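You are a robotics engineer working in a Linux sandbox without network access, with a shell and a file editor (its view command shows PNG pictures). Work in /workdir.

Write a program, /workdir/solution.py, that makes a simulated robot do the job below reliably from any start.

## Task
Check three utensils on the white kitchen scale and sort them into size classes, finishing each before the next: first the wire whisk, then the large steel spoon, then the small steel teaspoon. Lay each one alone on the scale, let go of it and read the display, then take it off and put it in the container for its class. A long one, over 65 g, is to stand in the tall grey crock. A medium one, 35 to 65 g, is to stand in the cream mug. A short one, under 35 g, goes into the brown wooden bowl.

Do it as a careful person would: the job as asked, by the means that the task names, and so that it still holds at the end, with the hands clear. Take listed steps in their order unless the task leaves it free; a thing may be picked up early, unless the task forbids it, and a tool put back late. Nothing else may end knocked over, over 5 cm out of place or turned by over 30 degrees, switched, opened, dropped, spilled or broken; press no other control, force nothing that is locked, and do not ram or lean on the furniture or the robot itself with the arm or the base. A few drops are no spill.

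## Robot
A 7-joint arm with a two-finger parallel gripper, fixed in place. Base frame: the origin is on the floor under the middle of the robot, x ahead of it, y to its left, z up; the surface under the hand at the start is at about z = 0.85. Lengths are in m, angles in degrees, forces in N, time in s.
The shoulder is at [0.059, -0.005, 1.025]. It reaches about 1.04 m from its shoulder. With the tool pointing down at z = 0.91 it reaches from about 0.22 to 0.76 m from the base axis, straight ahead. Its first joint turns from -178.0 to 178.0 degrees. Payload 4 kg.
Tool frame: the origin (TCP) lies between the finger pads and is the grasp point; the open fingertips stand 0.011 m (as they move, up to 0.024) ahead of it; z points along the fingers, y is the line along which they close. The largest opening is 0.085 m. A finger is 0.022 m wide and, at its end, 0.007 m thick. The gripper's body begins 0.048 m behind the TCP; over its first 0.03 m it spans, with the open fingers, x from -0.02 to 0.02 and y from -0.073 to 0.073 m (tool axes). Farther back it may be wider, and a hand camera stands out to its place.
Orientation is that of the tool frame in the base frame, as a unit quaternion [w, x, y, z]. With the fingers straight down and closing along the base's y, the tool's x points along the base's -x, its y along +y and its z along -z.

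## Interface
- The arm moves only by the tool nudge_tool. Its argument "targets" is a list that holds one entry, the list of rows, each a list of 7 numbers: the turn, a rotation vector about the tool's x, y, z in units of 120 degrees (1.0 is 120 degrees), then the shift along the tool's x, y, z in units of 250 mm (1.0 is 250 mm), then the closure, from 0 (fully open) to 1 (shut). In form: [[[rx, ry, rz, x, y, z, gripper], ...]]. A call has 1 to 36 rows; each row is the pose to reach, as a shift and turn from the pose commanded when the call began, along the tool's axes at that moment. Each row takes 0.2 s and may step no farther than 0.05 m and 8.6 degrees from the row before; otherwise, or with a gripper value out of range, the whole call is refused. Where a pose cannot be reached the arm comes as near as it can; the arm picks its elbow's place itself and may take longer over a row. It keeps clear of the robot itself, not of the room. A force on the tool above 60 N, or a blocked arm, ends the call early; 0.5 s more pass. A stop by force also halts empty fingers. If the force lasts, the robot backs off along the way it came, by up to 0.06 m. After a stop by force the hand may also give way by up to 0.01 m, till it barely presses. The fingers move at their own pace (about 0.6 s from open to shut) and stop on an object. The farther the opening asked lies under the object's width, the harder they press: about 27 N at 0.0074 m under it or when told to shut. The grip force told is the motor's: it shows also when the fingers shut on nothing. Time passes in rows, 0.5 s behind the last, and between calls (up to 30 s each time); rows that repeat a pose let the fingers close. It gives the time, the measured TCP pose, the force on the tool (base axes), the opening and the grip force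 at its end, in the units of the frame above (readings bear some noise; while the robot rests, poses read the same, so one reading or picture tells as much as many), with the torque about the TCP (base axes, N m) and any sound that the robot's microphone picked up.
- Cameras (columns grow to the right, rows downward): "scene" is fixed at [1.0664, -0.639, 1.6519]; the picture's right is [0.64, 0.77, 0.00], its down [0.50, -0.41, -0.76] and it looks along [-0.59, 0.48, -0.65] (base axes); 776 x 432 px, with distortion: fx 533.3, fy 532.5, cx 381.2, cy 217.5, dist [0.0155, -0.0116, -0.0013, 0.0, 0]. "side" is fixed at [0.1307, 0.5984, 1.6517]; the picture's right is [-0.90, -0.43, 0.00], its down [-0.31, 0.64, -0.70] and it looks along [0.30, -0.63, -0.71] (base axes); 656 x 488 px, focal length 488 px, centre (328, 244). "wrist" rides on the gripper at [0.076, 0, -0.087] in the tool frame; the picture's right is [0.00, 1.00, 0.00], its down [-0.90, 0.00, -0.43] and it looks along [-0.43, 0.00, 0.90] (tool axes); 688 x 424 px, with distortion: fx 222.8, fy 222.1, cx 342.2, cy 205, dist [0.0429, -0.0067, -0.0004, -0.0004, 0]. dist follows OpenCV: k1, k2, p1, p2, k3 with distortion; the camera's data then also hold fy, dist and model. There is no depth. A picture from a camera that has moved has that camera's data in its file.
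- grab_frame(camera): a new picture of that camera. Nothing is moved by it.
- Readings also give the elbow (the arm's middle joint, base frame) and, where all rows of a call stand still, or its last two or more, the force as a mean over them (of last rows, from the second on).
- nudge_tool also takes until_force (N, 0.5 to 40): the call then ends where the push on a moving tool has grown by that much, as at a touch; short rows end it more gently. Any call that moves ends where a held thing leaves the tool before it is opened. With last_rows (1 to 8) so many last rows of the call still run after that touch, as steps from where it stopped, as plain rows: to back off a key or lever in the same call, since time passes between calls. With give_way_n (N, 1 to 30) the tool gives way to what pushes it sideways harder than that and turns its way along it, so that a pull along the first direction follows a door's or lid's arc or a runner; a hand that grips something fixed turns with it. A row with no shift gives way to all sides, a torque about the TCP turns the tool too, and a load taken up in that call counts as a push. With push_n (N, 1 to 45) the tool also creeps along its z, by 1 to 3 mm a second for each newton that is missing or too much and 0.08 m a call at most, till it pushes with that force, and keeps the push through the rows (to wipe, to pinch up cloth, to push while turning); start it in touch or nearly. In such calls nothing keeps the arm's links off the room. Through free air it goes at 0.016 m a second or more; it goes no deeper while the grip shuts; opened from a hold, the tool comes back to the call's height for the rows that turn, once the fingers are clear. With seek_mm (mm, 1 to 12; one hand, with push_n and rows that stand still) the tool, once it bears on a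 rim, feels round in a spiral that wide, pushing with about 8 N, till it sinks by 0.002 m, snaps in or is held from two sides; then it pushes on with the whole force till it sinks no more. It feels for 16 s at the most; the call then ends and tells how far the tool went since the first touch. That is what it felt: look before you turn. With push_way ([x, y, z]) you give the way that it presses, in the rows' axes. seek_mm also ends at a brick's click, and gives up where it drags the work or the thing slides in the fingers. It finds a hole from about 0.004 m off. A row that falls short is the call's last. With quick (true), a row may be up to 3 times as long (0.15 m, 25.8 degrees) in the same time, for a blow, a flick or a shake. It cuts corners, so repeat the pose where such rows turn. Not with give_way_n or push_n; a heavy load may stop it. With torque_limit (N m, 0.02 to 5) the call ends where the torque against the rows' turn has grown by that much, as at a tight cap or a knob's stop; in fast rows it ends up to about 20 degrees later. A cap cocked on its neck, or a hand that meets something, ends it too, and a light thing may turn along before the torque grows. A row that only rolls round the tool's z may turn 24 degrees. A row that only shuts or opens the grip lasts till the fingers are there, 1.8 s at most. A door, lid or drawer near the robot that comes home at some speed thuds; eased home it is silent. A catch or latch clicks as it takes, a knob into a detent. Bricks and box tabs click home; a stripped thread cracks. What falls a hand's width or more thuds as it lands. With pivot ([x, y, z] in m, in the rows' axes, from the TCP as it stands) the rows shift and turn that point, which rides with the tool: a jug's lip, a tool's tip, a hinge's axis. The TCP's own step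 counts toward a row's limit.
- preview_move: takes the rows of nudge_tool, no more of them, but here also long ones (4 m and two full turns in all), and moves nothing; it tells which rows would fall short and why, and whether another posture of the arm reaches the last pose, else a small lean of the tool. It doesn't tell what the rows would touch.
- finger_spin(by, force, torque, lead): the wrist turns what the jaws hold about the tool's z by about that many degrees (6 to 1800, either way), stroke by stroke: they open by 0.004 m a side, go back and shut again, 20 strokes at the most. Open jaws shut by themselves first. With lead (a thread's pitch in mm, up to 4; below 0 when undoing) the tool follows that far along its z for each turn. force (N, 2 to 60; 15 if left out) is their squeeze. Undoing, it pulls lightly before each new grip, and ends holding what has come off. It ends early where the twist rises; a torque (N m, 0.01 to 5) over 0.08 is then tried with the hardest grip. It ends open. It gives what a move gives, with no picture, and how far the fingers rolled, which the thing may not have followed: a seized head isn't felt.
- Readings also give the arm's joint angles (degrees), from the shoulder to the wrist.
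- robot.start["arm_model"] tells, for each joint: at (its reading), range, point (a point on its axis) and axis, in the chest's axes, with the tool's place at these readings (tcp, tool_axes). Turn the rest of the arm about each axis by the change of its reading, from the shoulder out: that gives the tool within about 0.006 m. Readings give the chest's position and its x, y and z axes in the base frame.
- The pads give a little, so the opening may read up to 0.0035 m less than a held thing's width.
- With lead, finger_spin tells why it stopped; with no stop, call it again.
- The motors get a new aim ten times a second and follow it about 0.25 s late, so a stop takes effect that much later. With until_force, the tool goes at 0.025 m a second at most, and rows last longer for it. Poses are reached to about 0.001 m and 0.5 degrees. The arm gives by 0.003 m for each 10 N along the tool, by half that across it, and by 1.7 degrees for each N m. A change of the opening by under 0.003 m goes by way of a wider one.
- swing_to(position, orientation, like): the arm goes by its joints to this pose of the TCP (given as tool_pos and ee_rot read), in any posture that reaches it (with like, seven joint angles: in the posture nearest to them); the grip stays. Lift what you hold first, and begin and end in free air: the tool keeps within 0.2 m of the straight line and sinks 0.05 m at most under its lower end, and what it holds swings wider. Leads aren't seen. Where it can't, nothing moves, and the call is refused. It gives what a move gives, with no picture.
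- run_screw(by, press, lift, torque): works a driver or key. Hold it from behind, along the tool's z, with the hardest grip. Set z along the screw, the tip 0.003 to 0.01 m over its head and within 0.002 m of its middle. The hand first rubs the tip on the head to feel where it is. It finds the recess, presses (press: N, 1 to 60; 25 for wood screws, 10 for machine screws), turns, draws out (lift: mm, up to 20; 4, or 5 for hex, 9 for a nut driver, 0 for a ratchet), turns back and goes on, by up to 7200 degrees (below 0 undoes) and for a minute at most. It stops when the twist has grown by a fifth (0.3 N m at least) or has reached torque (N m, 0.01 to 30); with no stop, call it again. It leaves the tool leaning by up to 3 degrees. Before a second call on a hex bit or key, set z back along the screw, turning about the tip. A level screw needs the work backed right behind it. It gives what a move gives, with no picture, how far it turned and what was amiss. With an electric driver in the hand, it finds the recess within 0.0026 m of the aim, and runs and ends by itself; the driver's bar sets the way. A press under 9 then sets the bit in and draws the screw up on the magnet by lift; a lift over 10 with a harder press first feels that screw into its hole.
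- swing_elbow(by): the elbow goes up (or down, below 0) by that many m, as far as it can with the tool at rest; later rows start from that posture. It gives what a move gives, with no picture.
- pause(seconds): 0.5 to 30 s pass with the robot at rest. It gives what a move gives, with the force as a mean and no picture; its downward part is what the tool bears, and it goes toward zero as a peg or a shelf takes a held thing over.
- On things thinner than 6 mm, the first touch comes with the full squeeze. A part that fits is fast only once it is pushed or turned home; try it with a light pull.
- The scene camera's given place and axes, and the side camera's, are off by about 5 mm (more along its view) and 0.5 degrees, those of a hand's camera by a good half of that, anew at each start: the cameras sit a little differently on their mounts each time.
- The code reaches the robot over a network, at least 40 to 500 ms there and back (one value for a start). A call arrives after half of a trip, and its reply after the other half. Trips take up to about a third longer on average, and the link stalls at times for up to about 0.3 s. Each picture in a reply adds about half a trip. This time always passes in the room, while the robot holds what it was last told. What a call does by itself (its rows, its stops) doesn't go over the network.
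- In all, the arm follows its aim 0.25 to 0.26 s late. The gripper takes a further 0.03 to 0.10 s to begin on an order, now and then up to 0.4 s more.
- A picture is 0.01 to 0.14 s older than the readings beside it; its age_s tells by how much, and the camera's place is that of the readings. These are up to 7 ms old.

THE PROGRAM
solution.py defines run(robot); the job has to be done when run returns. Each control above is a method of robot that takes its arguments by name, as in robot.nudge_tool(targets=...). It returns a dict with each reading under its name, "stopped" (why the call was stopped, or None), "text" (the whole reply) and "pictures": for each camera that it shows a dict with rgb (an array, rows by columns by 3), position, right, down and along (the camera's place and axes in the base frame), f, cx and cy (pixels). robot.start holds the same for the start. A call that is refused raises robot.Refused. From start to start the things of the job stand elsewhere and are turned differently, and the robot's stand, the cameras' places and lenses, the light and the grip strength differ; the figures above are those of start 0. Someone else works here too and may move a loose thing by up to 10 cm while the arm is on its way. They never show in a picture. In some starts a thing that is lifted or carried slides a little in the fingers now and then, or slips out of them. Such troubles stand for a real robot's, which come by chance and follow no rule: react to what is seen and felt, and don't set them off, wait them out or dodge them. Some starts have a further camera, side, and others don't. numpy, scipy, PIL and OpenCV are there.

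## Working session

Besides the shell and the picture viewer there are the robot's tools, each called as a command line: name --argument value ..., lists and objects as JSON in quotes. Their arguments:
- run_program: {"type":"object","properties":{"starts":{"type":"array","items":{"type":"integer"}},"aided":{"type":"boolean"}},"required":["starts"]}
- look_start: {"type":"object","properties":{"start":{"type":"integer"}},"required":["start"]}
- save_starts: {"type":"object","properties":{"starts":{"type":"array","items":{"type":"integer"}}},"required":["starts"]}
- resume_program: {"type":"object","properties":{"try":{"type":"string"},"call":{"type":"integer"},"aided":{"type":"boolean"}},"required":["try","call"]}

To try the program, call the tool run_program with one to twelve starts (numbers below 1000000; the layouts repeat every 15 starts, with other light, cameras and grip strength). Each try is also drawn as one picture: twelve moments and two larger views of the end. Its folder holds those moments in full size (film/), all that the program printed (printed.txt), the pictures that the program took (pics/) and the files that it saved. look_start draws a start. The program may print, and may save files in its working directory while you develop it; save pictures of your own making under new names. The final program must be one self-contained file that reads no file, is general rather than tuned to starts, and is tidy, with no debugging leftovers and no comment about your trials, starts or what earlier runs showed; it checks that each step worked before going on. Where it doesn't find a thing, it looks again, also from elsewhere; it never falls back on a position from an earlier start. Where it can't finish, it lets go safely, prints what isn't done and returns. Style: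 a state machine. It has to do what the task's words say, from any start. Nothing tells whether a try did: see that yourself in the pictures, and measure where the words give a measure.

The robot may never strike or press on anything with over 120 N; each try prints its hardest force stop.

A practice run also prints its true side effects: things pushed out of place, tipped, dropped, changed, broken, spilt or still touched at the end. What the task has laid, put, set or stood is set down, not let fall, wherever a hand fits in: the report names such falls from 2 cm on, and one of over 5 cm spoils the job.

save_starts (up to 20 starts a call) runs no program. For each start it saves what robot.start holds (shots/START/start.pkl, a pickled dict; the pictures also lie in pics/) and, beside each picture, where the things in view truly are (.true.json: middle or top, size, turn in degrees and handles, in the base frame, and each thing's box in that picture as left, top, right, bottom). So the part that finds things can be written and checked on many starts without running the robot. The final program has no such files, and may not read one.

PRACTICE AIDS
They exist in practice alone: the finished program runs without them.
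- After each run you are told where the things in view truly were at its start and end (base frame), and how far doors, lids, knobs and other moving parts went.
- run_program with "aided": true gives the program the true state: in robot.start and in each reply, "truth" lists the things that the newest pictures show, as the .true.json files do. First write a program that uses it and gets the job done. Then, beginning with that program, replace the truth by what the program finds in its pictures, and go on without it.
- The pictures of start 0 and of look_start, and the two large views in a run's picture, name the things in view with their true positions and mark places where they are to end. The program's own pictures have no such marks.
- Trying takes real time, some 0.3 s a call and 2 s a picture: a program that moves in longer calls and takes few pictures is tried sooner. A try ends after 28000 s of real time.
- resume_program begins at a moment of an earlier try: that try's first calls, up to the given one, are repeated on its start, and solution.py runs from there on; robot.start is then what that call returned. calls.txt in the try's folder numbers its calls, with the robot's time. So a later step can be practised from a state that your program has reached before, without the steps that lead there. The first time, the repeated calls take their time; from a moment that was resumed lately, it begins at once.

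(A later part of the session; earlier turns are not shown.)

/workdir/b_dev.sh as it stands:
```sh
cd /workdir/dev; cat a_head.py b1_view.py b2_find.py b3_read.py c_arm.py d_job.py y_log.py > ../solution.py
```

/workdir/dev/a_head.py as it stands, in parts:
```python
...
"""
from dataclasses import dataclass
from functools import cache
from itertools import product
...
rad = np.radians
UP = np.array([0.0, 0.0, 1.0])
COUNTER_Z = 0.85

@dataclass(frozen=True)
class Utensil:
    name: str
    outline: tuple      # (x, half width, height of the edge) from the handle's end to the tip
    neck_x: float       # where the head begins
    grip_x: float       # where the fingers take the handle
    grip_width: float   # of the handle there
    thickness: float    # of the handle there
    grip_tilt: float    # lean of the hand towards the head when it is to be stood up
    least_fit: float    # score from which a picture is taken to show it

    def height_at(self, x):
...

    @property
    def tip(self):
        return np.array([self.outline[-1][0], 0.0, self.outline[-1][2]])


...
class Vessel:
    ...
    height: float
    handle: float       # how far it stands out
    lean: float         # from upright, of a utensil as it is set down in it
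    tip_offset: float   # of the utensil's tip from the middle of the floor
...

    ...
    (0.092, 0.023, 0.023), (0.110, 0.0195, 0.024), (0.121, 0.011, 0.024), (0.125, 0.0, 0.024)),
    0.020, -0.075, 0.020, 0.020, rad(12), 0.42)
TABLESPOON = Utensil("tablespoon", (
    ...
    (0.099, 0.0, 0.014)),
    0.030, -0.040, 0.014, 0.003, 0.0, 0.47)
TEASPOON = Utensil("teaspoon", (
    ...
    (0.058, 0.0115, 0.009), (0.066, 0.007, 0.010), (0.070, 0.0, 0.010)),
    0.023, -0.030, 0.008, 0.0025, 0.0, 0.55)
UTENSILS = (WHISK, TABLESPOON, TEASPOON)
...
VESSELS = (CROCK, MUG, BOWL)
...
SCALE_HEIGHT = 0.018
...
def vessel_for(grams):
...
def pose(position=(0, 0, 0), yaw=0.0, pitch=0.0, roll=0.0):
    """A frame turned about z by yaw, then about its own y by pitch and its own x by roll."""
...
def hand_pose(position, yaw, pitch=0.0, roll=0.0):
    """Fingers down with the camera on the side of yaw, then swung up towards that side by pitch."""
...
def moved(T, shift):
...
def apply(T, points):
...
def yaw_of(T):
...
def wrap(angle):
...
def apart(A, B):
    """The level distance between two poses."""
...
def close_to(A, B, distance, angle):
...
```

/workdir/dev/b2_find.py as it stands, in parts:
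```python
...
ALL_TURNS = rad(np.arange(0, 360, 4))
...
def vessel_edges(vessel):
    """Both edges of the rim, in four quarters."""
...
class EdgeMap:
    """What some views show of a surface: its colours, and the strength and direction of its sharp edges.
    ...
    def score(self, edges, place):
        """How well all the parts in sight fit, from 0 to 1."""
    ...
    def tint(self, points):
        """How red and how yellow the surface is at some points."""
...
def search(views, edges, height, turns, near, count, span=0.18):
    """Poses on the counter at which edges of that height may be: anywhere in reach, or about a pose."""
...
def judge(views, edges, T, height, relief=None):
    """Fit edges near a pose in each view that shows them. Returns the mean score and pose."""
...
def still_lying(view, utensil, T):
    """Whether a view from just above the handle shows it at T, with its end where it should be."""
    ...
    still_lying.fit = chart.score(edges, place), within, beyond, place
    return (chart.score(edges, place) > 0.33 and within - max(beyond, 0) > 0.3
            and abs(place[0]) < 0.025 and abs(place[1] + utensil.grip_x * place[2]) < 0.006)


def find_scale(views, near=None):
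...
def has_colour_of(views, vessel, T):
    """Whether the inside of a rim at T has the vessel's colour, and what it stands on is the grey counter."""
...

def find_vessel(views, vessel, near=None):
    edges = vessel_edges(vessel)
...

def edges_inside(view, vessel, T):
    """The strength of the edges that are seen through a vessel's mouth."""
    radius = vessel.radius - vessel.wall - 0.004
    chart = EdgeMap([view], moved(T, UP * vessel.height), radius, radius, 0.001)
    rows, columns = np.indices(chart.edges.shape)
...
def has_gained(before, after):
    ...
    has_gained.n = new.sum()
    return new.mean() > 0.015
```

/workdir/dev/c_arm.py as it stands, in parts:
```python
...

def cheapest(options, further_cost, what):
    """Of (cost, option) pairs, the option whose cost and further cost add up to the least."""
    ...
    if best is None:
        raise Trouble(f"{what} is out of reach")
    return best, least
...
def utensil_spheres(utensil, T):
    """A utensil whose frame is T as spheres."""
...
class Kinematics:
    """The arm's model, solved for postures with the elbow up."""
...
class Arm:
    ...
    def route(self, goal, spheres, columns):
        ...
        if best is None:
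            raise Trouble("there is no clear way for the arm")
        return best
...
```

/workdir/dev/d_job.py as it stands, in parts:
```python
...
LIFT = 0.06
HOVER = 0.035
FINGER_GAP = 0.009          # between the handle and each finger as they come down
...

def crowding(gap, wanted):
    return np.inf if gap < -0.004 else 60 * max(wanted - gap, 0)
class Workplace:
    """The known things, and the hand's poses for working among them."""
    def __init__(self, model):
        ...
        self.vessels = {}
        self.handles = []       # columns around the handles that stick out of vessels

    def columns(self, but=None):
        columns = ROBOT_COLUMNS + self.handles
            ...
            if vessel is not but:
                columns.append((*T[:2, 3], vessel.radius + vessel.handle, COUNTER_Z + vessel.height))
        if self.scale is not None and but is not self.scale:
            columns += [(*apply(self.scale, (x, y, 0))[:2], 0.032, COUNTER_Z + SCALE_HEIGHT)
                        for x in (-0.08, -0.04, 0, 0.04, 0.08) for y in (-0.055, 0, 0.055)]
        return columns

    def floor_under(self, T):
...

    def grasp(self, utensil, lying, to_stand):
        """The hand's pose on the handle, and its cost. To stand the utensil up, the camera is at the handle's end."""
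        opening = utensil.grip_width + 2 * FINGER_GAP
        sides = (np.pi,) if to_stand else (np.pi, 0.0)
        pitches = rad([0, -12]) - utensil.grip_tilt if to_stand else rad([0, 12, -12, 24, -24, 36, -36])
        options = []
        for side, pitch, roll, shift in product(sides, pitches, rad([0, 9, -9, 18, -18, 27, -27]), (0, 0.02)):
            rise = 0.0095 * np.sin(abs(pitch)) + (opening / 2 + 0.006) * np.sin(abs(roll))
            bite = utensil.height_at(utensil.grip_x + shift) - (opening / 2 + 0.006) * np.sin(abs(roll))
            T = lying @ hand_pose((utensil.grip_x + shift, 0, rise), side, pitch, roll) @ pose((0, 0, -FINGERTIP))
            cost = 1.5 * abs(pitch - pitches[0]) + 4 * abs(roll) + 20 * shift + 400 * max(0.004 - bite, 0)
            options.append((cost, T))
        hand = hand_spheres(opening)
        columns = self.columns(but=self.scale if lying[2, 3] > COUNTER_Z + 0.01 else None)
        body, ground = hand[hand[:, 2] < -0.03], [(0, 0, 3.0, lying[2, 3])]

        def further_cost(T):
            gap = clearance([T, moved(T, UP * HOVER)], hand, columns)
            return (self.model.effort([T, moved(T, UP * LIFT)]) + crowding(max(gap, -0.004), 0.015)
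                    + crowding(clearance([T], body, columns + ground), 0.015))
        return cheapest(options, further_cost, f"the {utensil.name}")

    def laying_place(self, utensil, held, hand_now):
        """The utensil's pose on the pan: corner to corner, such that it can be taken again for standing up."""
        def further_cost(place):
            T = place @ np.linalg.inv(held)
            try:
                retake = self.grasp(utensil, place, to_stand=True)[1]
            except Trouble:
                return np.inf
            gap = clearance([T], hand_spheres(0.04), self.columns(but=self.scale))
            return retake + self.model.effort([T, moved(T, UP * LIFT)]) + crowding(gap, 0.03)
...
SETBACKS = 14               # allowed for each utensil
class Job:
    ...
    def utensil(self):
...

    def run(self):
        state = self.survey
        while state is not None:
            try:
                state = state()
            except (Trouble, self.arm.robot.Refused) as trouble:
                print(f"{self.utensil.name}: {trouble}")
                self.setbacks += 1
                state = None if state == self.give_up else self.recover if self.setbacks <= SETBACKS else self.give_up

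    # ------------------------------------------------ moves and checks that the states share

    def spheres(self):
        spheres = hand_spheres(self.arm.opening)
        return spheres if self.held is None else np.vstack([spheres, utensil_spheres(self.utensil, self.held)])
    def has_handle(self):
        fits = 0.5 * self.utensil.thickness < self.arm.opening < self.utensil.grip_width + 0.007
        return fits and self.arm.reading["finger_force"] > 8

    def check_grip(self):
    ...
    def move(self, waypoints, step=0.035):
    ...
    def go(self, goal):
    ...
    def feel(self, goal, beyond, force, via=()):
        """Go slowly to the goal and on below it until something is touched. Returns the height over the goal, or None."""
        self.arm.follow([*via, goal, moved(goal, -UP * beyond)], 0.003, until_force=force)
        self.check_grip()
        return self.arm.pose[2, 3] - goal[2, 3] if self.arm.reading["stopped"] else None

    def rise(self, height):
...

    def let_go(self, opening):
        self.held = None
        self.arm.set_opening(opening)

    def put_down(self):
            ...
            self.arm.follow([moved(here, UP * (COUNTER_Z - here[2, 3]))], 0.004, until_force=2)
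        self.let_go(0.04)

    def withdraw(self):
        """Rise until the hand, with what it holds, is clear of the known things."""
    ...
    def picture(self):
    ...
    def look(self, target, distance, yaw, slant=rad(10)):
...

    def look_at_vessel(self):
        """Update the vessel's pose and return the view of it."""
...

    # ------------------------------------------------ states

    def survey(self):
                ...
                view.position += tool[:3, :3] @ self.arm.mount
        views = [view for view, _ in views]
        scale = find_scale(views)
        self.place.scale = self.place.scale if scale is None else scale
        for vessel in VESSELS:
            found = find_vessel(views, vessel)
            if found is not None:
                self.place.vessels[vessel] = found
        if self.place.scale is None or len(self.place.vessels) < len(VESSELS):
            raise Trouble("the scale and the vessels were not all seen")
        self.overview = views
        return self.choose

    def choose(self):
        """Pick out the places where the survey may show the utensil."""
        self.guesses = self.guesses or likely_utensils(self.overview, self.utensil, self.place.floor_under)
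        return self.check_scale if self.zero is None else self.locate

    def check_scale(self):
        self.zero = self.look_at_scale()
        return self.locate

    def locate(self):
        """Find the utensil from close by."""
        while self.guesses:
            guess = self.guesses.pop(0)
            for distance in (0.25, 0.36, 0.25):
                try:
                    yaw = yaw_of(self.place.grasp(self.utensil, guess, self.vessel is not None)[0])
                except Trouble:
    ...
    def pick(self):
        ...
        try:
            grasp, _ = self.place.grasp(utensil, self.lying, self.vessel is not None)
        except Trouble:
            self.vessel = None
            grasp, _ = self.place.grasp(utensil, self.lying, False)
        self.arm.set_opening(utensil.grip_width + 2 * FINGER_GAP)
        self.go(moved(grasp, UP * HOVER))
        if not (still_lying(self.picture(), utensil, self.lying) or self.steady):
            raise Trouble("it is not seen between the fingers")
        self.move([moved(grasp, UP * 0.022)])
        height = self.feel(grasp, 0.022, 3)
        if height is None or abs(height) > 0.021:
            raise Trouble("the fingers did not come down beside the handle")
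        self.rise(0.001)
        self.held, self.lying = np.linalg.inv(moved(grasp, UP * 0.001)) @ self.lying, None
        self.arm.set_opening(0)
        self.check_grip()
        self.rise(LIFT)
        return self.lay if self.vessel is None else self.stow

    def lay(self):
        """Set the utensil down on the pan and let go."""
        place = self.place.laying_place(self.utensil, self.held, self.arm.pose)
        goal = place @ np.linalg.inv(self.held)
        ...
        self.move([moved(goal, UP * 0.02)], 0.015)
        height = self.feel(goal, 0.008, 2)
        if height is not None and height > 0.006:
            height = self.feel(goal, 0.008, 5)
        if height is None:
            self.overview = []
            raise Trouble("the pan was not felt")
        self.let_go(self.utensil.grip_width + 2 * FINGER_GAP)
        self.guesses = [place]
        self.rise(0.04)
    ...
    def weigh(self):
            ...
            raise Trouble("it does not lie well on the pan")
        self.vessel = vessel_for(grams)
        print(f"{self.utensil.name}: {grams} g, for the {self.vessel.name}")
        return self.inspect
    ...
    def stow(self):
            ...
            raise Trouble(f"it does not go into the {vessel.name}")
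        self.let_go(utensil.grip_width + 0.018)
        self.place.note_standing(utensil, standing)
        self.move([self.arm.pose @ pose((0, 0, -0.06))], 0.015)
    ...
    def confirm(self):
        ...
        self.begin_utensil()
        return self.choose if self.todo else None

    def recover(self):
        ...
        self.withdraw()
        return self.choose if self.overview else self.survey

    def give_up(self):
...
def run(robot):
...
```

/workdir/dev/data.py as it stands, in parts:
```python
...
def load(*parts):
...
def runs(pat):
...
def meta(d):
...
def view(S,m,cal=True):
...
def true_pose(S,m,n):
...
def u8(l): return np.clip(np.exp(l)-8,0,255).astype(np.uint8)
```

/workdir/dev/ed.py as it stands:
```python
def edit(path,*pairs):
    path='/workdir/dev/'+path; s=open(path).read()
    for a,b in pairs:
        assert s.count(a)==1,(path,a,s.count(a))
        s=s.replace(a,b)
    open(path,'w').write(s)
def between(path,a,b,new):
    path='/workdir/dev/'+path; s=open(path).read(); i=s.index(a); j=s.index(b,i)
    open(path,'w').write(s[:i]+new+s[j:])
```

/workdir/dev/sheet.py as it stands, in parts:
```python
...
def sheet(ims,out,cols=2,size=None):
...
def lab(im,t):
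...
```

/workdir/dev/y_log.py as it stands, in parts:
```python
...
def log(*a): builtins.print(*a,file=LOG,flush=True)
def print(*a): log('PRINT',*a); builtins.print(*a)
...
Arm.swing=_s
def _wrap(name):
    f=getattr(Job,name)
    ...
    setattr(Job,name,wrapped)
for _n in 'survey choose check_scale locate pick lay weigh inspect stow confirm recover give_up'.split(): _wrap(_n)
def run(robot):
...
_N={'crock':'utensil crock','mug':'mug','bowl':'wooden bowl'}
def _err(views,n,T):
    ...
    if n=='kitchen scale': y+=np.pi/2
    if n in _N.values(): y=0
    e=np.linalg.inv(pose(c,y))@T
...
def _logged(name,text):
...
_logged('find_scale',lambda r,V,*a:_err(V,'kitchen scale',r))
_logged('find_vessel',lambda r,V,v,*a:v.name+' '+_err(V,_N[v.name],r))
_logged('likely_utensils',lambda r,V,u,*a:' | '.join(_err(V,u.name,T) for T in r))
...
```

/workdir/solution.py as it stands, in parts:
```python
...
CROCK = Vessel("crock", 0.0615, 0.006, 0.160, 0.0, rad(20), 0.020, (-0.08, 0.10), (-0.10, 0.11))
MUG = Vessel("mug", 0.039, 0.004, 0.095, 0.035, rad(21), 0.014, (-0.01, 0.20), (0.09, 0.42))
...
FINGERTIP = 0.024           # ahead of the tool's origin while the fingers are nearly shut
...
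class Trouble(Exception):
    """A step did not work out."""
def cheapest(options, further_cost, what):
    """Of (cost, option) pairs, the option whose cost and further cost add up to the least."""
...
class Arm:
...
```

```bash
cd /workdir; grep -h "still_lying False" runs/009*/log.txt runs/010*/log.txt runs/012*/log.txt runs/013*/log.txt | cut -c18-130; cat tmp/ev3.py | head -40; sed -n 1,30p runs/013_start41/calls.txt; grep -B2 -A4 "stow/feel.*dz 0.0[45]" runs/013*/log.txt | cut -c1-200
```

```text
 False 0.05 -0.01 -0.00 [-6.  6. 56.] [0.313 0.058 0.85 ] -68 ERR -20.8 -43.7 -7.6 tilt 0
 False 0.39 0.74 0.00 [-5.  2. 47.] [0.362 0.061 0.85 ] -60 ERR 1.8 0.1 0.5 tilt 0
 False 0.35 0.77 0.03 [-4. -1. -7.] [0.363 0.06  0.85 ] -60 ERR 2.6 0.6 -0.3 tilt 0
 False 0.39 0.76 0.62 [-53. -11.  80.] [ 0.583 -0.024  0.85 ] 91 ERR 54.8 17.4 0.7 tilt 0
 False 0.71 0.32 0.11 [2. 1. 3.] [0.341 0.154 0.868] -132 ERR -3.0 -3.6 2.6 tilt 0
 False 0.04 -0.04 -0.09 [  6.   9. -92.] [0.252 0.33  0.85 ] 1 ERR -25.5 40.5 12.9 tilt 0
 False 0.74 0.51 0.24 [ 8.  1. 22.] [0.707 0.014 0.85 ] 131 ERR -0.6 -1.3 0.5 tilt 0
 False 0.72 0.51 0.27 [ 8.  1. 26.] [0.707 0.014 0.85 ] 131 ERR -0.9 -1.1 0.3 tilt 0
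 False 0.59 0.01 -0.02 [ 31.  42. 281.] [ 0.304 -0.44   0.85 ] -117 ERR -43.4 -30.5 -18.7 tilt 72
 False 0.66 0.27 0.01 [ 4. -0. -8.] [ 0.339 -0.472  0.85 ] -103 ERR -16.5 8.9 -5.1 tilt 72
 False 0.66 0.26 0.00 [  2.  -1. -11.] [ 0.339 -0.472  0.85 ] -103 ERR -16.6 8.9 -5.0 tilt 72
 False 0.66 0.19 -0.19 [  2.  -1. -11.] [ 0.466 -0.2    0.868] -136 ERR -9.6 7.4 -3.8 tilt 72
 False 0.61 0.10 -0.17 [-2. -1. 16.] [ 0.466 -0.108  0.868] -137 ERR -4.0 -0.7 -1.6 tilt 0
 False 0.60 0.13 -0.17 [-2. -0. 19.] [ 0.466 -0.108  0.868] -136 ERR -3.8 -0.8 -1.3 tilt 0
 False 0.29 0.60 0.05 [-7.  2. 25.] [ 0.687 -0.122  0.85 ] -150 ERR 1.5 -0.3 0.3 tilt 0
 False 0.03 0.01 -0.00 [0. 1. 4.] [ 0.707 -0.089  0.85 ] -33 ERR -41.9 79.8 35.1 tilt 36
 False 0.03 0.12 0.27 [ 1. -1. 26.] [ 0.561 -0.098  0.85 ] -4 ERR -77.8 -80.1 -29.4 tilt 4
import sys,time,pickle; sys.path.insert(0,'dev')
from data import *
from multiprocessing import Pool
S=load('a_head','b1_view','b2_find'); np.set_printoptions(precision=2,suppress=True,linewidth=200)
mode=sys.argv[1]
NAMES={'crock':'utensil crock','mug':'mug','bowl':'wooden bowl','scale':'kitchen scale'}
VS={v.name:v for v in S.VESSELS}
def one(a):
    d,M,n=a; V=[view(S,m) for m in M]; tr={}
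    for m in M: tr.update(m['truth'])
    T=true_pose(S,dict(truth=tr),NAMES[n])
    if T is None: return None
    near=None if mode=='s' else S.moved(T,(0.02,0.01,0)); t0=time.time(); F=[]
    if n=='scale':
        E=S.scale_edges()
        for X in S.search(V,E,S.SCALE_HEIGHT,S.ALL_TURNS,near,5):
            s,X=S.judge(V,E,X,S.SCALE_HEIGHT); F.append((s,X,np.zeros(4)))
        ok=lambda X:S.apart(X,T)<0.02 and abs(S.wrap(S.yaw_of(X)-S.yaw_of(T)))<0.25
    else:
        v=VS[n]; E=S.vessel_edges(v)
        for X in S.search(V,E,v.height,[0.],near,8):
            s,X=S.judge(V,E,X,v.height)
            c=S.EdgeMap(V,S.moved(X,S.UP*v.height),0.09,0.09,0.002)
            ins=np.vstack([S.arc((0,0),k*(v.radius-v.wall)) for k in(0.5,0.7,0.85)])
            c2=S.EdgeMap(V,X,0.16,0.16,0.003); out=np.vstack([S.arc((0,0),v.radius+k) for k in(0.02,0.035)])
            F.append((s,X,np.r_[c.tint(S.HERE,ins),c2.tint(S.HERE,out)]))
        ok=lambda X:S.apart(X,T)<0.02
    who=lambda X:min([(np.linalg.norm(X[:2,3]-t.get('centre',[9,9])[:2]),k) for k,t in tr.items()]+[(0.12,'-')])[1]
    return dict(d=d.split('/')[-1],i=M[0]['i'],n=n,t=time.time()-t0,F=[(s,ok(X),who(X),np.r_[(X-T)[:2,3]*1000,np.degrees(S.wrap(S.yaw_of(X)-S.yaw_of(T)))],ti) for s,X,ti in F])
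jobs=[]
for d in runs(sys.argv[2]):
    MM=meta(d)
    if mode=='s':
        M=[m for m in MM if m['tag']=='survey' and m['cam']=='wrist'][:6]; jobs+=[(d,M,u) for u in NAMES]
    else:
        L=[m for m in MM if m['tag'].endswith(mode)]; jobs+=[(d,[m],'scale' if 'scale' in mode else m['vessel']) for m in L[:12]]
with Pool(2) as p: R=[r for r in p.map(one,jobs,chunksize=2) if r]
pickle.dump(R,open('tmp/ev3_%s.pkl'%mode.replace('/','_'),'wb'))
for n in NAMES:
    r=[x for x in R if x['n']==n]
1 0.9 s nudge_tool
2 5.5 s swing_to
3 10.1 s swing_to
4 10.3 s grab_frame
5 13.7 s swing_to
6 13.9 s grab_frame
7 17.0 s swing_to
8 17.2 s grab_frame
9 21.3 s swing_to
10 21.5 s grab_frame
11 25.0 s swing_to
12 25.2 s grab_frame
13 28.9 s swing_to
14 29.1 s grab_frame
15 47.7 s swing_to
16 50.8 s swing_to
17 51.0 s grab_frame
18 55.8 s swing_to
19 56.0 s grab_frame
20 67.3 s swing_to
21 67.5 s grab_frame
22 70.9 s nudge_tool
23 72.9 s swing_to
24 73.2 s grab_frame
25 74.3 s nudge_tool
26 77.1 s nudge_tool
27 78.0 s nudge_tool
28 79.2 s nudge_tool
29 80.7 s nudge_tool
30 82.5 s pause
runs/013_start39/log.txt-   MOVED strawberry [0.67  0.472 0.891] [0.613 0.472 0.889] -154.0 10
runs/013_start39/log.txt-    > find_vessel mug None (in view)
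runs/013_start39/log.txt:  mv stow/feel 331.7 [0.8261 0.5164 1.037 ] [-0.4, 0.1, -0.1] 0.0142 33.7 [34 55  0 58  2 -1 -2] dz 0.0503 stopped in row 30: the force on the tool
runs/013_start39/log.txt-  mv stow 334.5 [0.8321 0.5208 1.1207] [0.5, -0.2, -0.9] 0.0142 34.0 [33 52 -2 47  2 11 -1] 
runs/013_start39/log.txt-  mv SW stow/look_at_vessel 2.7s 34 deg [0.643 0.467 1.094] 0.0142 [39 29  0 81  6 16 -9] off 1 0.4 
runs/013_start39/log.txt-  mv SW stow/look_at_vessel 2.7s 31 deg [0.61  0.54  1.068] 0.0142 [ 48  40   2  56  10  47 -18] off 1 0.4 
runs/013_start39/log.txt-  pic 40 stow/look_at_vessel wrist
--
runs/013_start42/log.txt-   MOVED whisk [0.498 0.158 0.889] [0.675 0.468 1.16 ] -151.0 78
runs/013_start42/log.txt-    > find_vessel crock [0.63  0.452 0.85 ] 0 ERR -0.8 9.1 0.0 tilt 0
runs/013_start42/log.txt:  mv stow/feel 246.7 [0.6729 0.4719 1.0693] [-0.1, 0.1, -1.3] 0.0199 45.5 [38 33  0 84 -1  6  1] dz 0.0408 stopped in row 26: the force on the tool
runs/013_start42/log.txt-  mv stow 249.0 [0.6329 0.4408 1.1003] [0.0, 0.3, -0.6] 0.0381 0.0 [37 25 -1 91 -1  6  1] 
runs/013_start42/log.txt-  mv stow/rise 250.8 [0.6317 0.4414 1.1806] [0.0, 0.3, 0.0] 0.0381 0.1 [37 22  0 82 -1 19  0] 
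runs/013_start42/log.txt-== confirm whisk cpu 63.8
runs/013_start42/log.txt-  mv SW confirm/look_at_vessel 3.3s 50 deg [0.55  0.378 1.158] 0.0381 [38 24  0 62  0 68  0] off 0 0.9 
```

```bash
cd /workdir; export OMP_NUM_THREADS=1 OPENBLAS_NUM_THREADS=1; cat > tmp/hd.py <<'E'
import sys; sys.path.insert(0,'dev')
from data import *
from multiprocessing import Pool
S=load('a_head','b1_view','b2_find'); np.set_printoptions(precision=2,suppress=True,linewidth=200)
def direction(V,vessel,T,h):
    chart=S.EdgeMap(V,S.moved(T,S.UP*h),0.09,0.09,0.0015)
    def yellow(turn,aside): return chart.tint(S.apply(S.pose(yaw=turn),[(vessel.radius+r,aside,0) for r in np.linspace(.008,.028,6)]))[1]
    sc=np.array([yellow(t,0)-max(yellow(t,-.014),yellow(t,.014)) for t in S.ALL_TURNS])
    k=sc.argmax(); far=np.abs(S.wrap(S.ALL_TURNS-S.ALL_TURNS[k]))>.5
    return S.ALL_TURNS[k],sc[k],sc[far].max(),chart
def one(d):
    M=meta(d); out=[]
    for m in M:
        if m['tag']=='inspect/look_at_vessel' and m.get('vessel')=='mug' and 'mug' in m['truth']:
            T0=true_pose(S,m,'mug'); v=view(S,m); T=S.find_vessel([v],S.MUG,T0)
            if T is None: continue
            r=[direction([v],S.MUG,T,h) for h in(.06,.07,.08)]
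            out.append((d[-11:],[(round(np.degrees(S.wrap(x[0]-S.yaw_of(T0)))),round(float(x[1]),2),round(float(x[2]),2)) for x in r],lab(u8(r[1][3].colours),d[-2:])))
    return out
with Pool(2) as p: R=sum(p.map(one,runs(sys.argv[1])),[])
for r in R: print(*r[:2])
sheet([r[2] for r in R],'tmp/s.png',12)
E
python3 tmp/hd.py "009 010 012 013"
```

```text
009_start15 [(0, 0.07, 0.03), (4, 0.05, 0.01), (4, 0.09, 0.01)]
009_start16 [(9, 0.15, 0.02), (9, 0.17, 0.01), (13, 0.17, 0.01)]
009_start20 [(-2, 0.06, 0.03), (-2, 0.1, 0.01), (-6, 0.11, 0.01)]
009_start21 [(1, 0.14, 0.01), (1, 0.15, 0.01), (1, 0.15, 0.02)]
009_start22 [(8, 0.2, 0.02), (12, 0.19, 0.01), (12, 0.2, 0.01)]
009_start23 [(2, 0.11, 0.03), (2, 0.11, 0.01), (2, 0.11, 0.01)]
009_start24 [(2, 0.08, 0.03), (-2, 0.12, 0.01), (-6, 0.11, 0.02)]
009_start26 [(-6, 0.08, 0.04), (-2, 0.09, 0.01), (-6, 0.09, 0.01)]
009_start28 [(6, 0.11, 0.02), (10, 0.1, 0.01), (10, 0.1, 0.02)]
009_start29 [(1, 0.09, 0.02), (-3, 0.08, 0.01), (-3, 0.09, 0.01)]
010_start16 [(9, 0.19, 0.02), (9, 0.19, 0.01), (13, 0.18, 0.01)]
010_start18 [(-2, 0.07, 0.02), (-2, 0.1, 0.01), (-6, 0.12, 0.01)]
012_start30 [(8, 0.09, 0.02), (12, 0.1, 0.0), (12, 0.09, 0.0)]
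012_start31 [(9, 0.13, 0.03), (9, 0.12, 0.01), (13, 0.14, 0.01)]
012_start31 [(9, 0.12, 0.02), (9, 0.11, 0.01), (13, 0.13, 0.01)]
012_start33 [(-2, 0.07, 0.02), (-2, 0.12, 0.01), (-6, 0.12, 0.01)]
013_start32 [(-7, 0.08, 0.02), (-3, 0.12, 0.01), (-7, 0.1, 0.01)]
013_start34 [(1, 0.1, 0.02), (-3, 0.1, 0.01), (-3, 0.1, 0.01)]
013_start35 [(-2, 0.05, 0.03), (-2, 0.09, 0.01), (-6, 0.11, 0.0)]
013_start36 [(-3, 0.15, 0.01), (-3, 0.16, 0.01), (-3, 0.16, 0.01)]
013_start37 [(8, 0.18, 0.02), (8, 0.17, 0.01), (12, 0.17, 0.01)]
013_start38 [(6, 0.12, 0.03), (6, 0.14, 0.0), (6, 0.15, 0.01)]
013_start40 [(0, 0.13, 0.02), (0, 0.14, 0.01), (-4, 0.15, 0.01)]
013_start41 [(-6, 0.07, 0.02), (-2, 0.09, 0.01), (-6, 0.09, 0.0)]
013_start42 [(6, 0.08, 0.02), (6, 0.08, 0.01), (2, 0.09, 0.01)]
013_start43 [(6, 0.08, 0.02), (10, 0.08, 0.02), (14, 0.07, 0.02)]
013_start44 [(1, 0.06, 0.02), (-3, 0.11, 0.01), (-3, 0.1, 0.01)]
```

View /workdir/tmp/s.png

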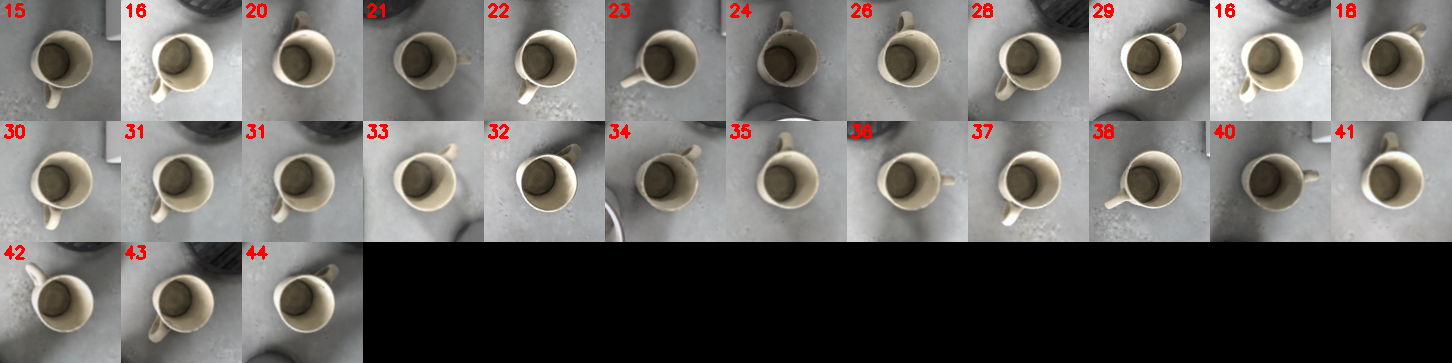

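```bash
cd /workdir; cp -r dev dev_bak_013; python3 - <<'E'
import sys; sys.path.insert(0,'dev')
from ed import *
edit('a_head.py',
("""    grip_x: float       # where the fingers take the handle
    grip_width: float   # of the handle there
    thickness: float    # of the handle there
""","""    grip_xs: tuple      # where the fingers can take the handle, the best place first
    thickness: float    # of the handle
"""),
("""    @property
    def tip(self):""","""    def width_at(self, x, reach=0.011):
        \"\"\"The greatest width within a finger's reach of x.\"\"\"
        xs, halves, _ = np.array(self.outline).T
        return 2 * np.interp(np.linspace(x - reach, x + reach, 9), xs, halves).max()

    @property
    def tip(self):"""),
("0.020, -0.075, 0.020, 0.020, rad(12), 0.42)","0.020, (-0.075, -0.055, -0.092, -0.030), 0.020, rad(12), 0.42)"),
("0.030, -0.040, 0.014, 0.003, 0.0, 0.47)","0.030, (-0.040, -0.020, -0.060, -0.080, 0.005), 0.003, 0.0, 0.47)"),
("0.023, -0.030, 0.008, 0.0025, 0.0, 0.55)","0.023, (-0.030, -0.012, -0.045, -0.058, 0.003), 0.0025, 0.0, 0.55)"),
("    handle: float       # how far it stands out\n","    handle: float       # how far it stands out, along the vessel's own x\n"),
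)
edit('b2_find.py',
("""    return (chart.score(edges, place) > 0.33 and within - max(beyond, 0) > 0.3
            and abs(place[0]) < 0.025 and abs(place[1] + utensil.grip_x * place[2]) < 0.006)
""","""    least_score = 0.33 if within - max(beyond, 0) > 0.3 else 0.55
    return (chart.score(edges, place) > least_score
            and abs(place[0]) < 0.025 and abs(place[1] + utensil.grip_xs[0] * place[2]) < 0.006)
"""),
("    return new.mean() > 0.015","    return new.sum() > 80"),
("    chart = EdgeMap([view], moved(T, UP * vessel.height), radius, radius, 0.001)","    chart = EdgeMap([view], pose(T[:3, 3] + UP * vessel.height), radius, radius, 0.001)"),
)
between('b2_find.py','def find_vessel(','def edges_inside','''def vessel_fits(views, vessel, near=None):
    """Scores and poses of the rims that have the vessel's size and colour."""
    edges = vessel_edges(vessel)
    fits = [judge(views, edges, T, vessel.height) for T in search(views, edges, vessel.height, [0.0], near, 8)]
    return [(score, T) for score, T in fits if score > 0.2 and has_colour_of(views, vessel, T)]


def likely_vessels(views, vessel):
    return [pose(T[:3, 3]) for _, T in sorted(vessel_fits(views, vessel), key=lambda fit: -fit[0])[:4]]


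def handle_direction(view, vessel, position):
    """The direction in which a strip of the vessel's colour stands out from it, or None."""
    chart = EdgeMap([view], pose(position + UP * 0.75 * vessel.height), 0.09, 0.09, 0.0015)
    radii = vessel.radius + np.linspace(0.2, 0.8, 6) * vessel.handle

    def contrast(turn):
        left, middle, right = (chart.tint(apply(pose(yaw=turn), [(radius, aside, 0) for radius in radii]))[1]
                               for aside in (-0.014, 0, 0.014))
        return middle - max(left, right)

    best = max(ALL_TURNS, key=contrast)
    return best if contrast(best) > 0.04 else None


def find_vessel(view, vessel, near):
    """The vessel's pose about a place, or None. Of rims that fit alike, the nearer one is taken."""
    fits = [(score - 1.5 * apart(T, near), T[:3, 3]) for score, T in vessel_fits([view], vessel, near) if score > 0.36]
    if not fits:
        return None
    _, position = max(fits, key=lambda fit: fit[0])
    direction = handle_direction(view, vessel, position) if vessel.handle else None
    return pose(position, yaw_of(near) if direction is None else direction)


''')
edit('d_job.py',
("""        self.handles = []       # columns around the handles that stick out of vessels
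""","""        self.handles = []       # columns around the handles that stick out of vessels
        self.misses = []        # the hand's poses at which the fingers shut on nothing
"""),
("""                columns.append((*T[:2, 3], vessel.radius + vessel.handle, COUNTER_Z + vessel.height))
""","""                columns.append((*T[:2, 3], vessel.radius, COUNTER_Z + vessel.height))
                if vessel.handle:
                    middle = apply(T, (vessel.radius + vessel.handle / 2, 0, 0))
                    columns.append((*middle[:2], 0.6 * vessel.handle, COUNTER_Z + vessel.height))
"""),
("def crowding(gap, wanted):","""@dataclass(frozen=True)
class Grasp:
    pose: np.ndarray    # of the hand
    opening: float      # of the fingers as they come down
    stands: bool        # whether the utensil can be stood up from it


def crowding(gap, wanted):"""),
("""                retake = self.grasp(utensil, place, to_stand=True)[1]""","""                retake = self.grasp(utensil, place, to_stand=True)[1]"""),
)
between('d_job.py','    def grasp(self','    def laying_place','''    def grasp(self, utensil, lying, to_stand):
        """The best grasp of the handle, and its cost.

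        To be stood up, a utensil is taken with the camera at the handle's end. Where that is too
        awkward, it is taken in another way and goes by way of the pan.
        """
        on_pan = lying[2, 3] > COUNTER_Z + 0.01
        best_pitch = -utensil.grip_tilt if to_stand else 0.0
        options = []
        for x, side, pitch, roll in product(utensil.grip_xs, (np.pi, 0.0), rad(np.arange(-36, 37, 12)), rad([0, 9, -9, 18, -18])):
            opening = utensil.width_at(x) + 2 * FINGER_GAP
            raised = (opening / 2 + 0.006) * np.sin(abs(roll))
            bite = utensil.height_at(x) - raised
            if bite > 0.002:
                T = lying @ hand_pose((x, 0, 0.0095 * np.sin(abs(pitch)) + raised), side, pitch, roll) @ pose((0, 0, -FINGERTIP))
                stands = side > 0 and x < -0.1 * utensil.tip[0] and -rad(13) < pitch + utensil.grip_tilt < rad(1)
                cost = 1.5 * abs(pitch - best_pitch) + 4 * abs(roll) + 20 * abs(x - utensil.grip_xs[0]) + 200 * max(0.005 - bite, 0)
                detour = 0 if stands or not to_stand else 30 if on_pan else 3
                options.append((cost + detour, Grasp(T, opening, stands)))
        columns = self.columns(but=self.scale if on_pan else None)
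        ground = [(0, 0, 3.0, lying[2, 3])]

        def further_cost(grasp):
            T, hand = grasp.pose, hand_spheres(grasp.opening)
            cost = crowding(max(clearance([T, moved(T, UP * HOVER)], hand, columns), -0.004), 0.015)
            cost += crowding(clearance([T], hand[hand[:, 2] < -0.03], columns + ground), 0.015)
            cost += 1.5 * sum(close_to(T, miss, 0.012, rad(7)) for miss in self.misses)
            return cost + self.model.effort([T, moved(T, UP * LIFT)]) if cost < np.inf else cost
        return cheapest(options, further_cost, f"the {utensil.name}")

''')
between('d_job.py','    def run(self):','    # ------------------------------------------------ moves','''    def run(self):
        state = self.survey
        while self.todo and self.setbacks <= SETBACKS:
            try:
                state = state()
            except (Trouble, self.arm.robot.Refused) as trouble:
                print(f"{self.utensil.name}: {trouble}")
                self.setbacks += 1
                state = self.recover
        if self.todo:
            with suppress(self.arm.robot.Refused):
                self.give_up()

''')
edit('a_head.py',("from dataclasses import dataclass\n","from contextlib import suppress\nfrom dataclasses import dataclass\n"))
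edit('d_job.py',
("""        fits = 0.5 * self.utensil.thickness < self.arm.opening < self.utensil.grip_width + 0.007
        return fits and self.arm.reading["finger_force"] > 8
""","""        widest = max(map(self.utensil.width_at, self.utensil.grip_xs))
        return 0.5 * self.utensil.thickness < self.arm.opening < widest + 0.007 and self.arm.reading["finger_force"] > 8
"""),
("""        self.arm.follow([*via, goal, moved(goal, -UP * beyond)], 0.003, until_force=force)
        self.check_grip()
""","""        end = moved(goal, -UP * beyond)
        self.arm.follow([*via, goal, end], 0.003, until_force=force)
        if 0.006 < self.arm.pose[2, 3] - goal[2, 3] < 0.03:
            self.check_grip()
            self.arm.follow([end], 0.003, until_force=2 * force)
        self.check_grip()
"""),
("""    def let_go(self, opening):
        self.held = None
        self.arm.set_opening(opening)
""","""    def let_go(self):
        self.held = None
        self.arm.set_opening(self.arm.opening + 2 * FINGER_GAP)
"""),
("        self.let_go(0.04)\n","        self.let_go()\n"),
("""        height = self.feel(goal, 0.008, 2)
        if height is not None and height > 0.006:
            height = self.feel(goal, 0.008, 5)
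        if height is None:
""","""        if self.feel(goal, 0.008, 2) is None:
"""),
("        self.let_go(self.utensil.grip_width + 2 * FINGER_GAP)\n","        self.let_go()\n"),
("        self.let_go(utensil.grip_width + 0.018)\n","        self.let_go()\n"),
("yaw = yaw_of(self.place.grasp(self.utensil, guess, self.vessel is not None)[0])","yaw = yaw_of(self.place.grasp(self.utensil, guess, self.vessel is not None)[0].pose)"),
("""            return self.locate
        print(f"{self.utensil.name}: in the""","""            raise Trouble(f"it is not seen in the {self.vessel.name}")
        print(f"{self.utensil.name}: in the"""),
("        return self.choose if self.todo else None\n","        return self.choose\n"),
("""        return self.check_scale if self.zero is None else self.locate
""","""        if self.zero is None:
            return self.check_scale
        return self.inspect if self.vessel is not None and self.inside is None else self.locate
"""),
("""        self.vessel = vessel_for(grams)
""","""        self.vessel, self.inside = vessel_for(grams), None
"""),
)
between('d_job.py','    def look_at_vessel(self)','    # ------------------------------------------------ states','''    def look_for_vessel(self, vessel, guess, distance, turn):
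        """The vessel's pose about a guess, or None, and the view."""
        rim = guess[:3, 3] + UP * vessel.height
        view = self.look(rim, distance, azimuth_of(rim) + rad(turn), slant=rad(16))
        return find_vessel(view, vessel, guess), view

    def verified_vessel(self, vessel, guess):
        """The vessel's pose if two views from different sides show its rim at the same place, else None."""
        sightings = []
        for turn in (50, -50, 0):
            try:
                found, _ = self.look_for_vessel(vessel, sightings[-1] if sightings else guess, 0.33, turn)
            except Trouble:
                continue
            if found is not None:
                if any(apart(found, earlier) < 0.01 for earlier in sightings):
                    return found
                sightings.append(found)
        return None

    def look_at_vessel(self):
        """Update the pose of the utensil's vessel and return the view of it."""
        for distance, turn in ((0.27, 0), (0.36, 40), (0.36, -40)):
            found, view = self.look_for_vessel(self.vessel, self.place.vessels[self.vessel], distance, turn)
            if found is not None:
                self.place.vessels[self.vessel] = found
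                return view
        self.overview = []
        raise Trouble(f"the {self.vessel.name} is not where it was")

    def vessel_from_afar(self):
        return find_vessel(self.arm.picture("scene"), self.vessel, self.place.vessels[self.vessel])

''')
between('d_job.py','''        views = [view for view, _ in views]
        scale = find''','    def choose(self)','''        views = [view for view, _ in views]
        scale = find_scale(views)
        self.place.scale = self.place.scale if scale is None else scale
        if self.place.scale is None:
            raise Trouble("the scale was not seen")
        self.overview = views
        return self.find_vessels

    def find_vessels(self):
        """Make sure from close by of each vessel that the survey does not show at its known place."""
        for vessel in VESSELS:
            guesses, known = likely_vessels(self.overview, vessel), self.place.vessels.get(vessel)
            if known is not None and any(apart(guess, known) < 0.015 for guess in guesses):
                continue
            for guess in guesses if known is None else [known, *guesses]:
                found = self.verified_vessel(vessel, guess)
                if found is not None:
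                    self.place.vessels[vessel] = found
                    break
        missing = [vessel.name for vessel in VESSELS if vessel not in self.place.vessels]
        if missing:
            self.overview = []
            raise Trouble("not seen: " + ", ".join(missing))
        return self.choose

''')
between('d_job.py','''        try:
            grasp, _ = self.place.grasp(utensil, self.lying, self.vessel is not None)''','    def lay(self)','''        grasp, _ = self.place.grasp(utensil, self.lying, self.vessel is not None)
        self.arm.set_opening(grasp.opening)
        self.go(moved(grasp.pose, UP * HOVER))
        if not (still_lying(self.picture(), utensil, self.lying) or self.steady):
            raise Trouble("it is not seen between the fingers")
        self.place.misses.append(grasp.pose)
        self.move([moved(grasp.pose, UP * 0.022)])
        height = self.feel(grasp.pose, 0.022, 3)
        if height is None or abs(height) > 0.021:
            raise Trouble("the fingers did not come down beside the handle")
        self.rise(0.001)
        self.held, self.lying = np.linalg.inv(moved(grasp.pose, UP * 0.001)) @ self.lying, None
        self.arm.set_opening(0)
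        self.check_grip()
        self.place.misses.clear()
        self.rise(LIFT)
        if self.vessel is not None and not grasp.stands:
            self.vessel = None
            self.setbacks += 1
        return self.lay if self.vessel is None else self.stow

''')
edit('d_job.py',("# the hand's poses at which the fingers shut on nothing","# the hand's poses in the grasps that were tried since the last good one"),
("""        \"\"\"Look over the whole counter for the scale and the vessels.\"\"\"""","""        \"\"\"Look over the whole counter, and find the scale.\"\"\""""))
edit('y_log.py',("'survey choose","'survey find_vessels choose"),
("_logged('find_vessel',lambda r,V,v,*a:v.name+' '+_err(V,_N[v.name],r))","_logged('find_vessel',lambda r,V,v,*a:v.name+' '+_err([V],_N[v.name],r))\n_logged('likely_vessels',lambda r,V,v,*a:v.name+' '+' | '.join(_err(V,_N[v.name],T) for T in r))"),
("    if n in _N.values(): y=0","    if n in _N.values() and n!='mug': y=0"),
("""def _wrap(name):""","""_grasp=Workplace.grasp
def _g(self,u,lying,to_stand):
    g,c=_grasp(self,u,lying,to_stand)
    if sys._getframe(1).f_code.co_name=='pick':
        D=np.linalg.inv(lying)@g.pose@pose((0,0,FINGERTIP)); log('    > grasp x %.3f dir %s cost %.2f stands %s'%(D[0,3],D[:3,2].round(2),c,g.stands))
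    return g,c
Workplace.grasp=_g
def _wrap(name):"""))
E
grep -n "grip_width\|grip_x\b" dev/[abcd]*_*.py; sh b_dev.sh; python3 -c "import ast;ast.parse(open('solution.py').read())"
```

```text
dev/c_arm.py:152:        return self.reading["grip_width"]
```

```bash
cd /workdir; export OMP_NUM_THREADS=1 OPENBLAS_NUM_THREADS=1; python3 - <<'E'
import sys; sys.path.insert(0,'dev')
from ed import *
edit('c_arm.py',
('''def cheapest(''','''class OutOfReach(Trouble):
    """The arm has no safe pose for a step."""


def cheapest('''),
('raise Trouble(f"{what} is out of reach")','raise OutOfReach(f"{what} is out of reach")'),
('raise Trouble("there is no clear way for the arm")','raise OutOfReach("there is no clear way for the arm")'))
edit('d_job.py',
("""            except Trouble:
                return np.inf""","""            except OutOfReach:
                return np.inf"""),
("""            except Trouble:
                continue""","""            except OutOfReach:
                continue"""),
("""                except Trouble:
                    yaw =""","""                except OutOfReach:
                    yaw ="""),
("x < -0.1 * utensil.tip[0] and","x < utensil.grip_xs[0] + 0.025 and"),
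("""        for vessel in VESSELS:
            guesses, known = likely_vessels(self.overview, vessel), self.place.vessels.get(vessel)""","""        views, self.overview = self.overview, []
        for vessel in VESSELS:
            guesses, known = likely_vessels(views, vessel), self.place.vessels.get(vessel)"""),
("""            self.overview = []
            raise Trouble("not seen: " + ", ".join(missing))
""","""            raise Trouble("not seen: " + ", ".join(missing))
        self.overview = views
"""),
("""        self.guesses = self.guesses or likely""","""        if not self.overview:
            return self.survey
        self.guesses = self.guesses or likely"""),
("""        self.overview = []
        raise Trouble("it was not found")
""","""        self.overview = []
        if self.inside is None:
            raise Trouble("it was not found")
        return self.confirm
"""),
("        return self.choose if self.overview else self.survey\n","        return self.choose\n"),
("""                self.vessel = None
                self.withdraw()""","""                self.vessel = self.inside = None
                self.withdraw()"""),
("""            self.vessel = None
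            self.setbacks += 1""","""            self.vessel = self.inside = None
            self.setbacks += 1"""),
("self.vessel, self.inside = vessel_for(grams), None","self.vessel = vessel_for(grams)"),
)
E
sh b_dev.sh; cat > tmp/gp.py <<'E'
import sys,time; sys.path.insert(0,'dev')
from data import *
from multiprocessing import Pool
S=load('a_head','b1_view','b2_find','b3_read','c_arm','d_job'); np.set_printoptions(precision=2,suppress=True,linewidth=200)
NAMES={'crock':'utensil crock','mug':'mug','bowl':'wooden bowl'}
def one(d):
    k=int(d.split('start')[1]); rng=np.random.default_rng(k)
    st=pickle.load(open(f'shots/{k%15}/start.pkl','rb')); W=S.Workplace(S.Kinematics(st))
    M=meta(d); tr={}
    for m in M[:6]: tr.update(m['truth'])
    for v in S.VESSELS: W.vessels[v]=true_pose(S,dict(truth=tr),NAMES[v.name])
    W.scale=true_pose(S,dict(truth=tr),'kitchen scale'); out=[]
    for u,v in zip(S.UTENSILS,S.VESSELS):
        n=0
        while n<8:
            a,b=W.scale[:3,3],W.vessels[v][:3,3]; p=a+(b-a)*rng.uniform(0.2,1.1)+np.r_[rng.normal(0,.04,2),0]
            T=S.pose(p,rng.uniform(-3.14,3.14))
            if S.clearance([np.eye(4)],S.utensil_spheres(u,T),W.columns())<-0.004: continue
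            n+=1; t0=time.time()
            try: g,c=W.grasp(u,T,True); D=np.linalg.inv(T)@g.pose@S.pose((0,0,S.FINGERTIP)); out.append((u.name,c,g.stands,S.clearance([g.pose],S.hand_spheres(g.opening),W.columns()),time.time()-t0,k,T))
            except S.Trouble: out.append((u.name,np.inf,False,0,time.time()-t0,k,T))
    return out
with Pool(2) as p: R=sum(p.map(one,runs('012 013')),[])
for u in S.UTENSILS:
    r=[x for x in R if x[0]==u.name]; c=np.array([x[1] for x in r])
    print(u.name,len(r),'none',np.isinf(c).sum(),'stands',sum(x[2] for x in r),'cost',np.percentile(c[np.isfinite(c)],[10,50,90,100]),'gap<0',sum(x[3]<0 for x in r),'min gap %.3f'%min(x[3] for x in r),'t max %.1f'%max(x[4] for x in r))
    for x in r:
        if np.isinf(x[1]): print('    ',x[5],x[6][:2,3],np.degrees(S.yaw_of(x[6])).round())
E
python3 tmp/gp.py
```

```text
whisk 120 none 6 stands 105 cost [0.14 1.23 3.8  7.88] gap<0 21 min gap -0.018 t max 2.6
     30 [0.86 0.12] -140.0
     31 [0.4  0.76] 174.0
     34 [0.67 0.31] -170.0
     34 [0.77 0.31] 158.0
     43 [0.65 0.44] 118.0
     44 [0.73 0.54] 157.0
tablespoon 120 none 6 stands 105 cost [0.17 1.31 4.09 8.5 ] gap<0 26 min gap -0.018 t max 2.9
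     34 [0.87 0.23] 132.0
     34 [0.91 0.14] -113.0
     34 [0.86 0.26] -28.0
     34 [0.88 0.23] 153.0
     40 [0.7  0.17] -104.0
     44 [0.73 0.33] -41.0
teaspoon 120 none 0 stands 117 cost [0.02 0.52 3.12 5.96] gap<0 9 min gap -0.013 t max 0.5
```

```bash
cd /workdir; export OMP_NUM_THREADS=1 OPENBLAS_NUM_THREADS=1; python3 - <<'E'
import sys; sys.path.insert(0,'dev')
from ed import *
edit('d_job.py',
("""        columns = self.columns(but=self.scale if on_pan else None)
        ground = [(0, 0, 3.0, lying[2, 3])]
""","""        tall, ground = self.columns(but=self.scale), [(0, 0, 3.0, lying[2, 3])]
"""),
("""            cost = crowding(max(clearance([T, moved(T, UP * HOVER)], hand, columns), -0.004), 0.015)
            cost += crowding(clearance([T], hand[hand[:, 2] < -0.03], columns + ground), 0.015)
""","""            cost = crowding(clearance([T, moved(T, UP * HOVER)], hand, tall) + 0.002, 0.015)
            cost += crowding(clearance([T], hand[hand[:, 2] < -0.03], ground), 0.015)
            cost += 0 if on_pan else 120 * max(0.003 - clearance([T], hand, self.scale_columns()), 0)
"""),
("""        if self.scale is not None and but is not self.scale:
            columns += [(*apply(self.scale, (x, y, 0))[:2], 0.032, COUNTER_Z + SCALE_HEIGHT)
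                        for x in (-0.08, -0.04, 0, 0.04, 0.08) for y in (-0.055, 0, 0.055)]
        return columns
""","""        return columns if self.scale is None or but is self.scale else columns + self.scale_columns()

    def scale_columns(self):
        return [(*apply(self.scale, (x, y, 0))[:2], 0.032, COUNTER_Z + SCALE_HEIGHT)
                for x in (-0.08, -0.04, 0, 0.04, 0.08) for y in (-0.055, 0, 0.055)]
"""))
E
sh b_dev.sh; python3 tmp/gp.py
```

```text
whisk 120 none 7 stands 104 cost [0.11 0.81 2.83 8.59] gap<0 19 min gap -0.012 t max 3.0
     30 [0.86 0.12] -140.0
     31 [0.4  0.76] 174.0
     34 [0.67 0.31] -170.0
     37 [0.7  0.18] -104.0
     43 [0.67 0.33] 0.0
     43 [0.65 0.44] 118.0
     44 [0.73 0.54] 157.0
tablespoon 120 none 6 stands 106 cost [0.17 1.2  3.1  8.41] gap<0 27 min gap -0.012 t max 1.9
     34 [0.87 0.23] 132.0
     34 [0.91 0.14] -113.0
     34 [0.86 0.26] -28.0
     34 [0.88 0.23] 153.0
     40 [0.7  0.17] -104.0
     44 [0.73 0.33] -41.0
teaspoon 120 none 0 stands 115 cost [0.01 0.34 2.24 5.22] gap<0 15 min gap -0.006 t max 0.3
```

```bash
cd /workdir; awk '$2>300 && $2<325' runs/013_start41/calls.txt; head -c 600 runs/013_start41/printed.txt; ls shots | tr '\n' ' '; python3 -c "
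import pickle;s=pickle.load(open('shots/0/start.pkl','rb'));print(s.keys())"
```

```text
133 300.8 s nudge_tool
134 302.4 s nudge_tool
135 305.6 s swing_to
136 308.4 s swing_to
137 310.1 s pause
138 311.4 s nudge_tool
139 312.4 s nudge_tool
140 316.1 s swing_to
141 317.4 s nudge_tool
142 317.6 s grab_frame
143 320.7 s swing_to
144 320.9 s grab_frame
whisk: the handle is not in the fingers
whisk: 75 g, for the crock
whisk: it is not seen between the fingers
whisk: in the crock
tablespoon: 46 g, for the mug
tablespoon: the handle is not in the fingers
tablespoon: the handle is not in the fingers
tablespoon: the handle is not in the fingers
tablespoon: the handle is not in the fingers
tablespoon: the handle is not in the fingers
tablespoon: the handle is not in the fingers
tablespoon: the handle is not in the fingers
tablespoon: the handle is not in the fingers
tablespoon: it is not seen between the fingers
tablespoon: the handle is not in t0 1 10 11 12 13 14 15 16 17 18 19 2 3 4 5 6 7 8 9 dict_keys(['stopped', 'text', 't', 'tool_pos', 'ee_rot', 'ft_force', 'wrist_torque', 'grip_width', 'finger_force', 'joint angles', 'elbow', 'chest position', 'chest axes', 'pictures', 'arm_model'])
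```

save_starts --starts '[41]'

```text
shots/41: start.pkl, pics/000_scene.true.json, pics/000_wrist.true.json, pics/000_side.true.json
```

```bash
cd /workdir; cat > dev/z_resume.py <<'E'

_init=Job.__init__
def _i(self,robot):
    if 'arm_model' not in robot.start: robot.start['arm_model']=ARM
    _init(self,robot); self.todo.pop(0); self.filled=[CROCK]; self.zero=0; self.vessel=MUG
Job.__init__=_i
E
sh b_dev.sh; python3 -c "
import pickle;s=pickle.load(open('shots/41/start.pkl','rb'));print('ARM=',repr(s['arm_model']))" >> solution.py; cat dev/z_resume.py >> solution.py; tail -8 solution.py | cut -c1-200
```

```text
_logged('has_gained',lambda r,*a:str(r)+' %d'%has_gained.n)
ARM= {'at': [24.26, 14.69, -11.73, 61.23, 3.02, 104.33, 145.14], 'range': [[-175.0, 175.0], [-126.0, 126.0], [-175.0, 175.0], [2.0, 145.0], [-175.0, 175.0], [-117.0, 117.0], [-175.0, 175.0]], 'point':

_init=Job.__init__
def _i(self,robot):
    if 'arm_model' not in robot.start: robot.start['arm_model']=ARM
    _init(self,robot); self.todo.pop(0); self.filled=[CROCK]; self.zero=0; self.vessel=MUG
Job.__init__=_i
```

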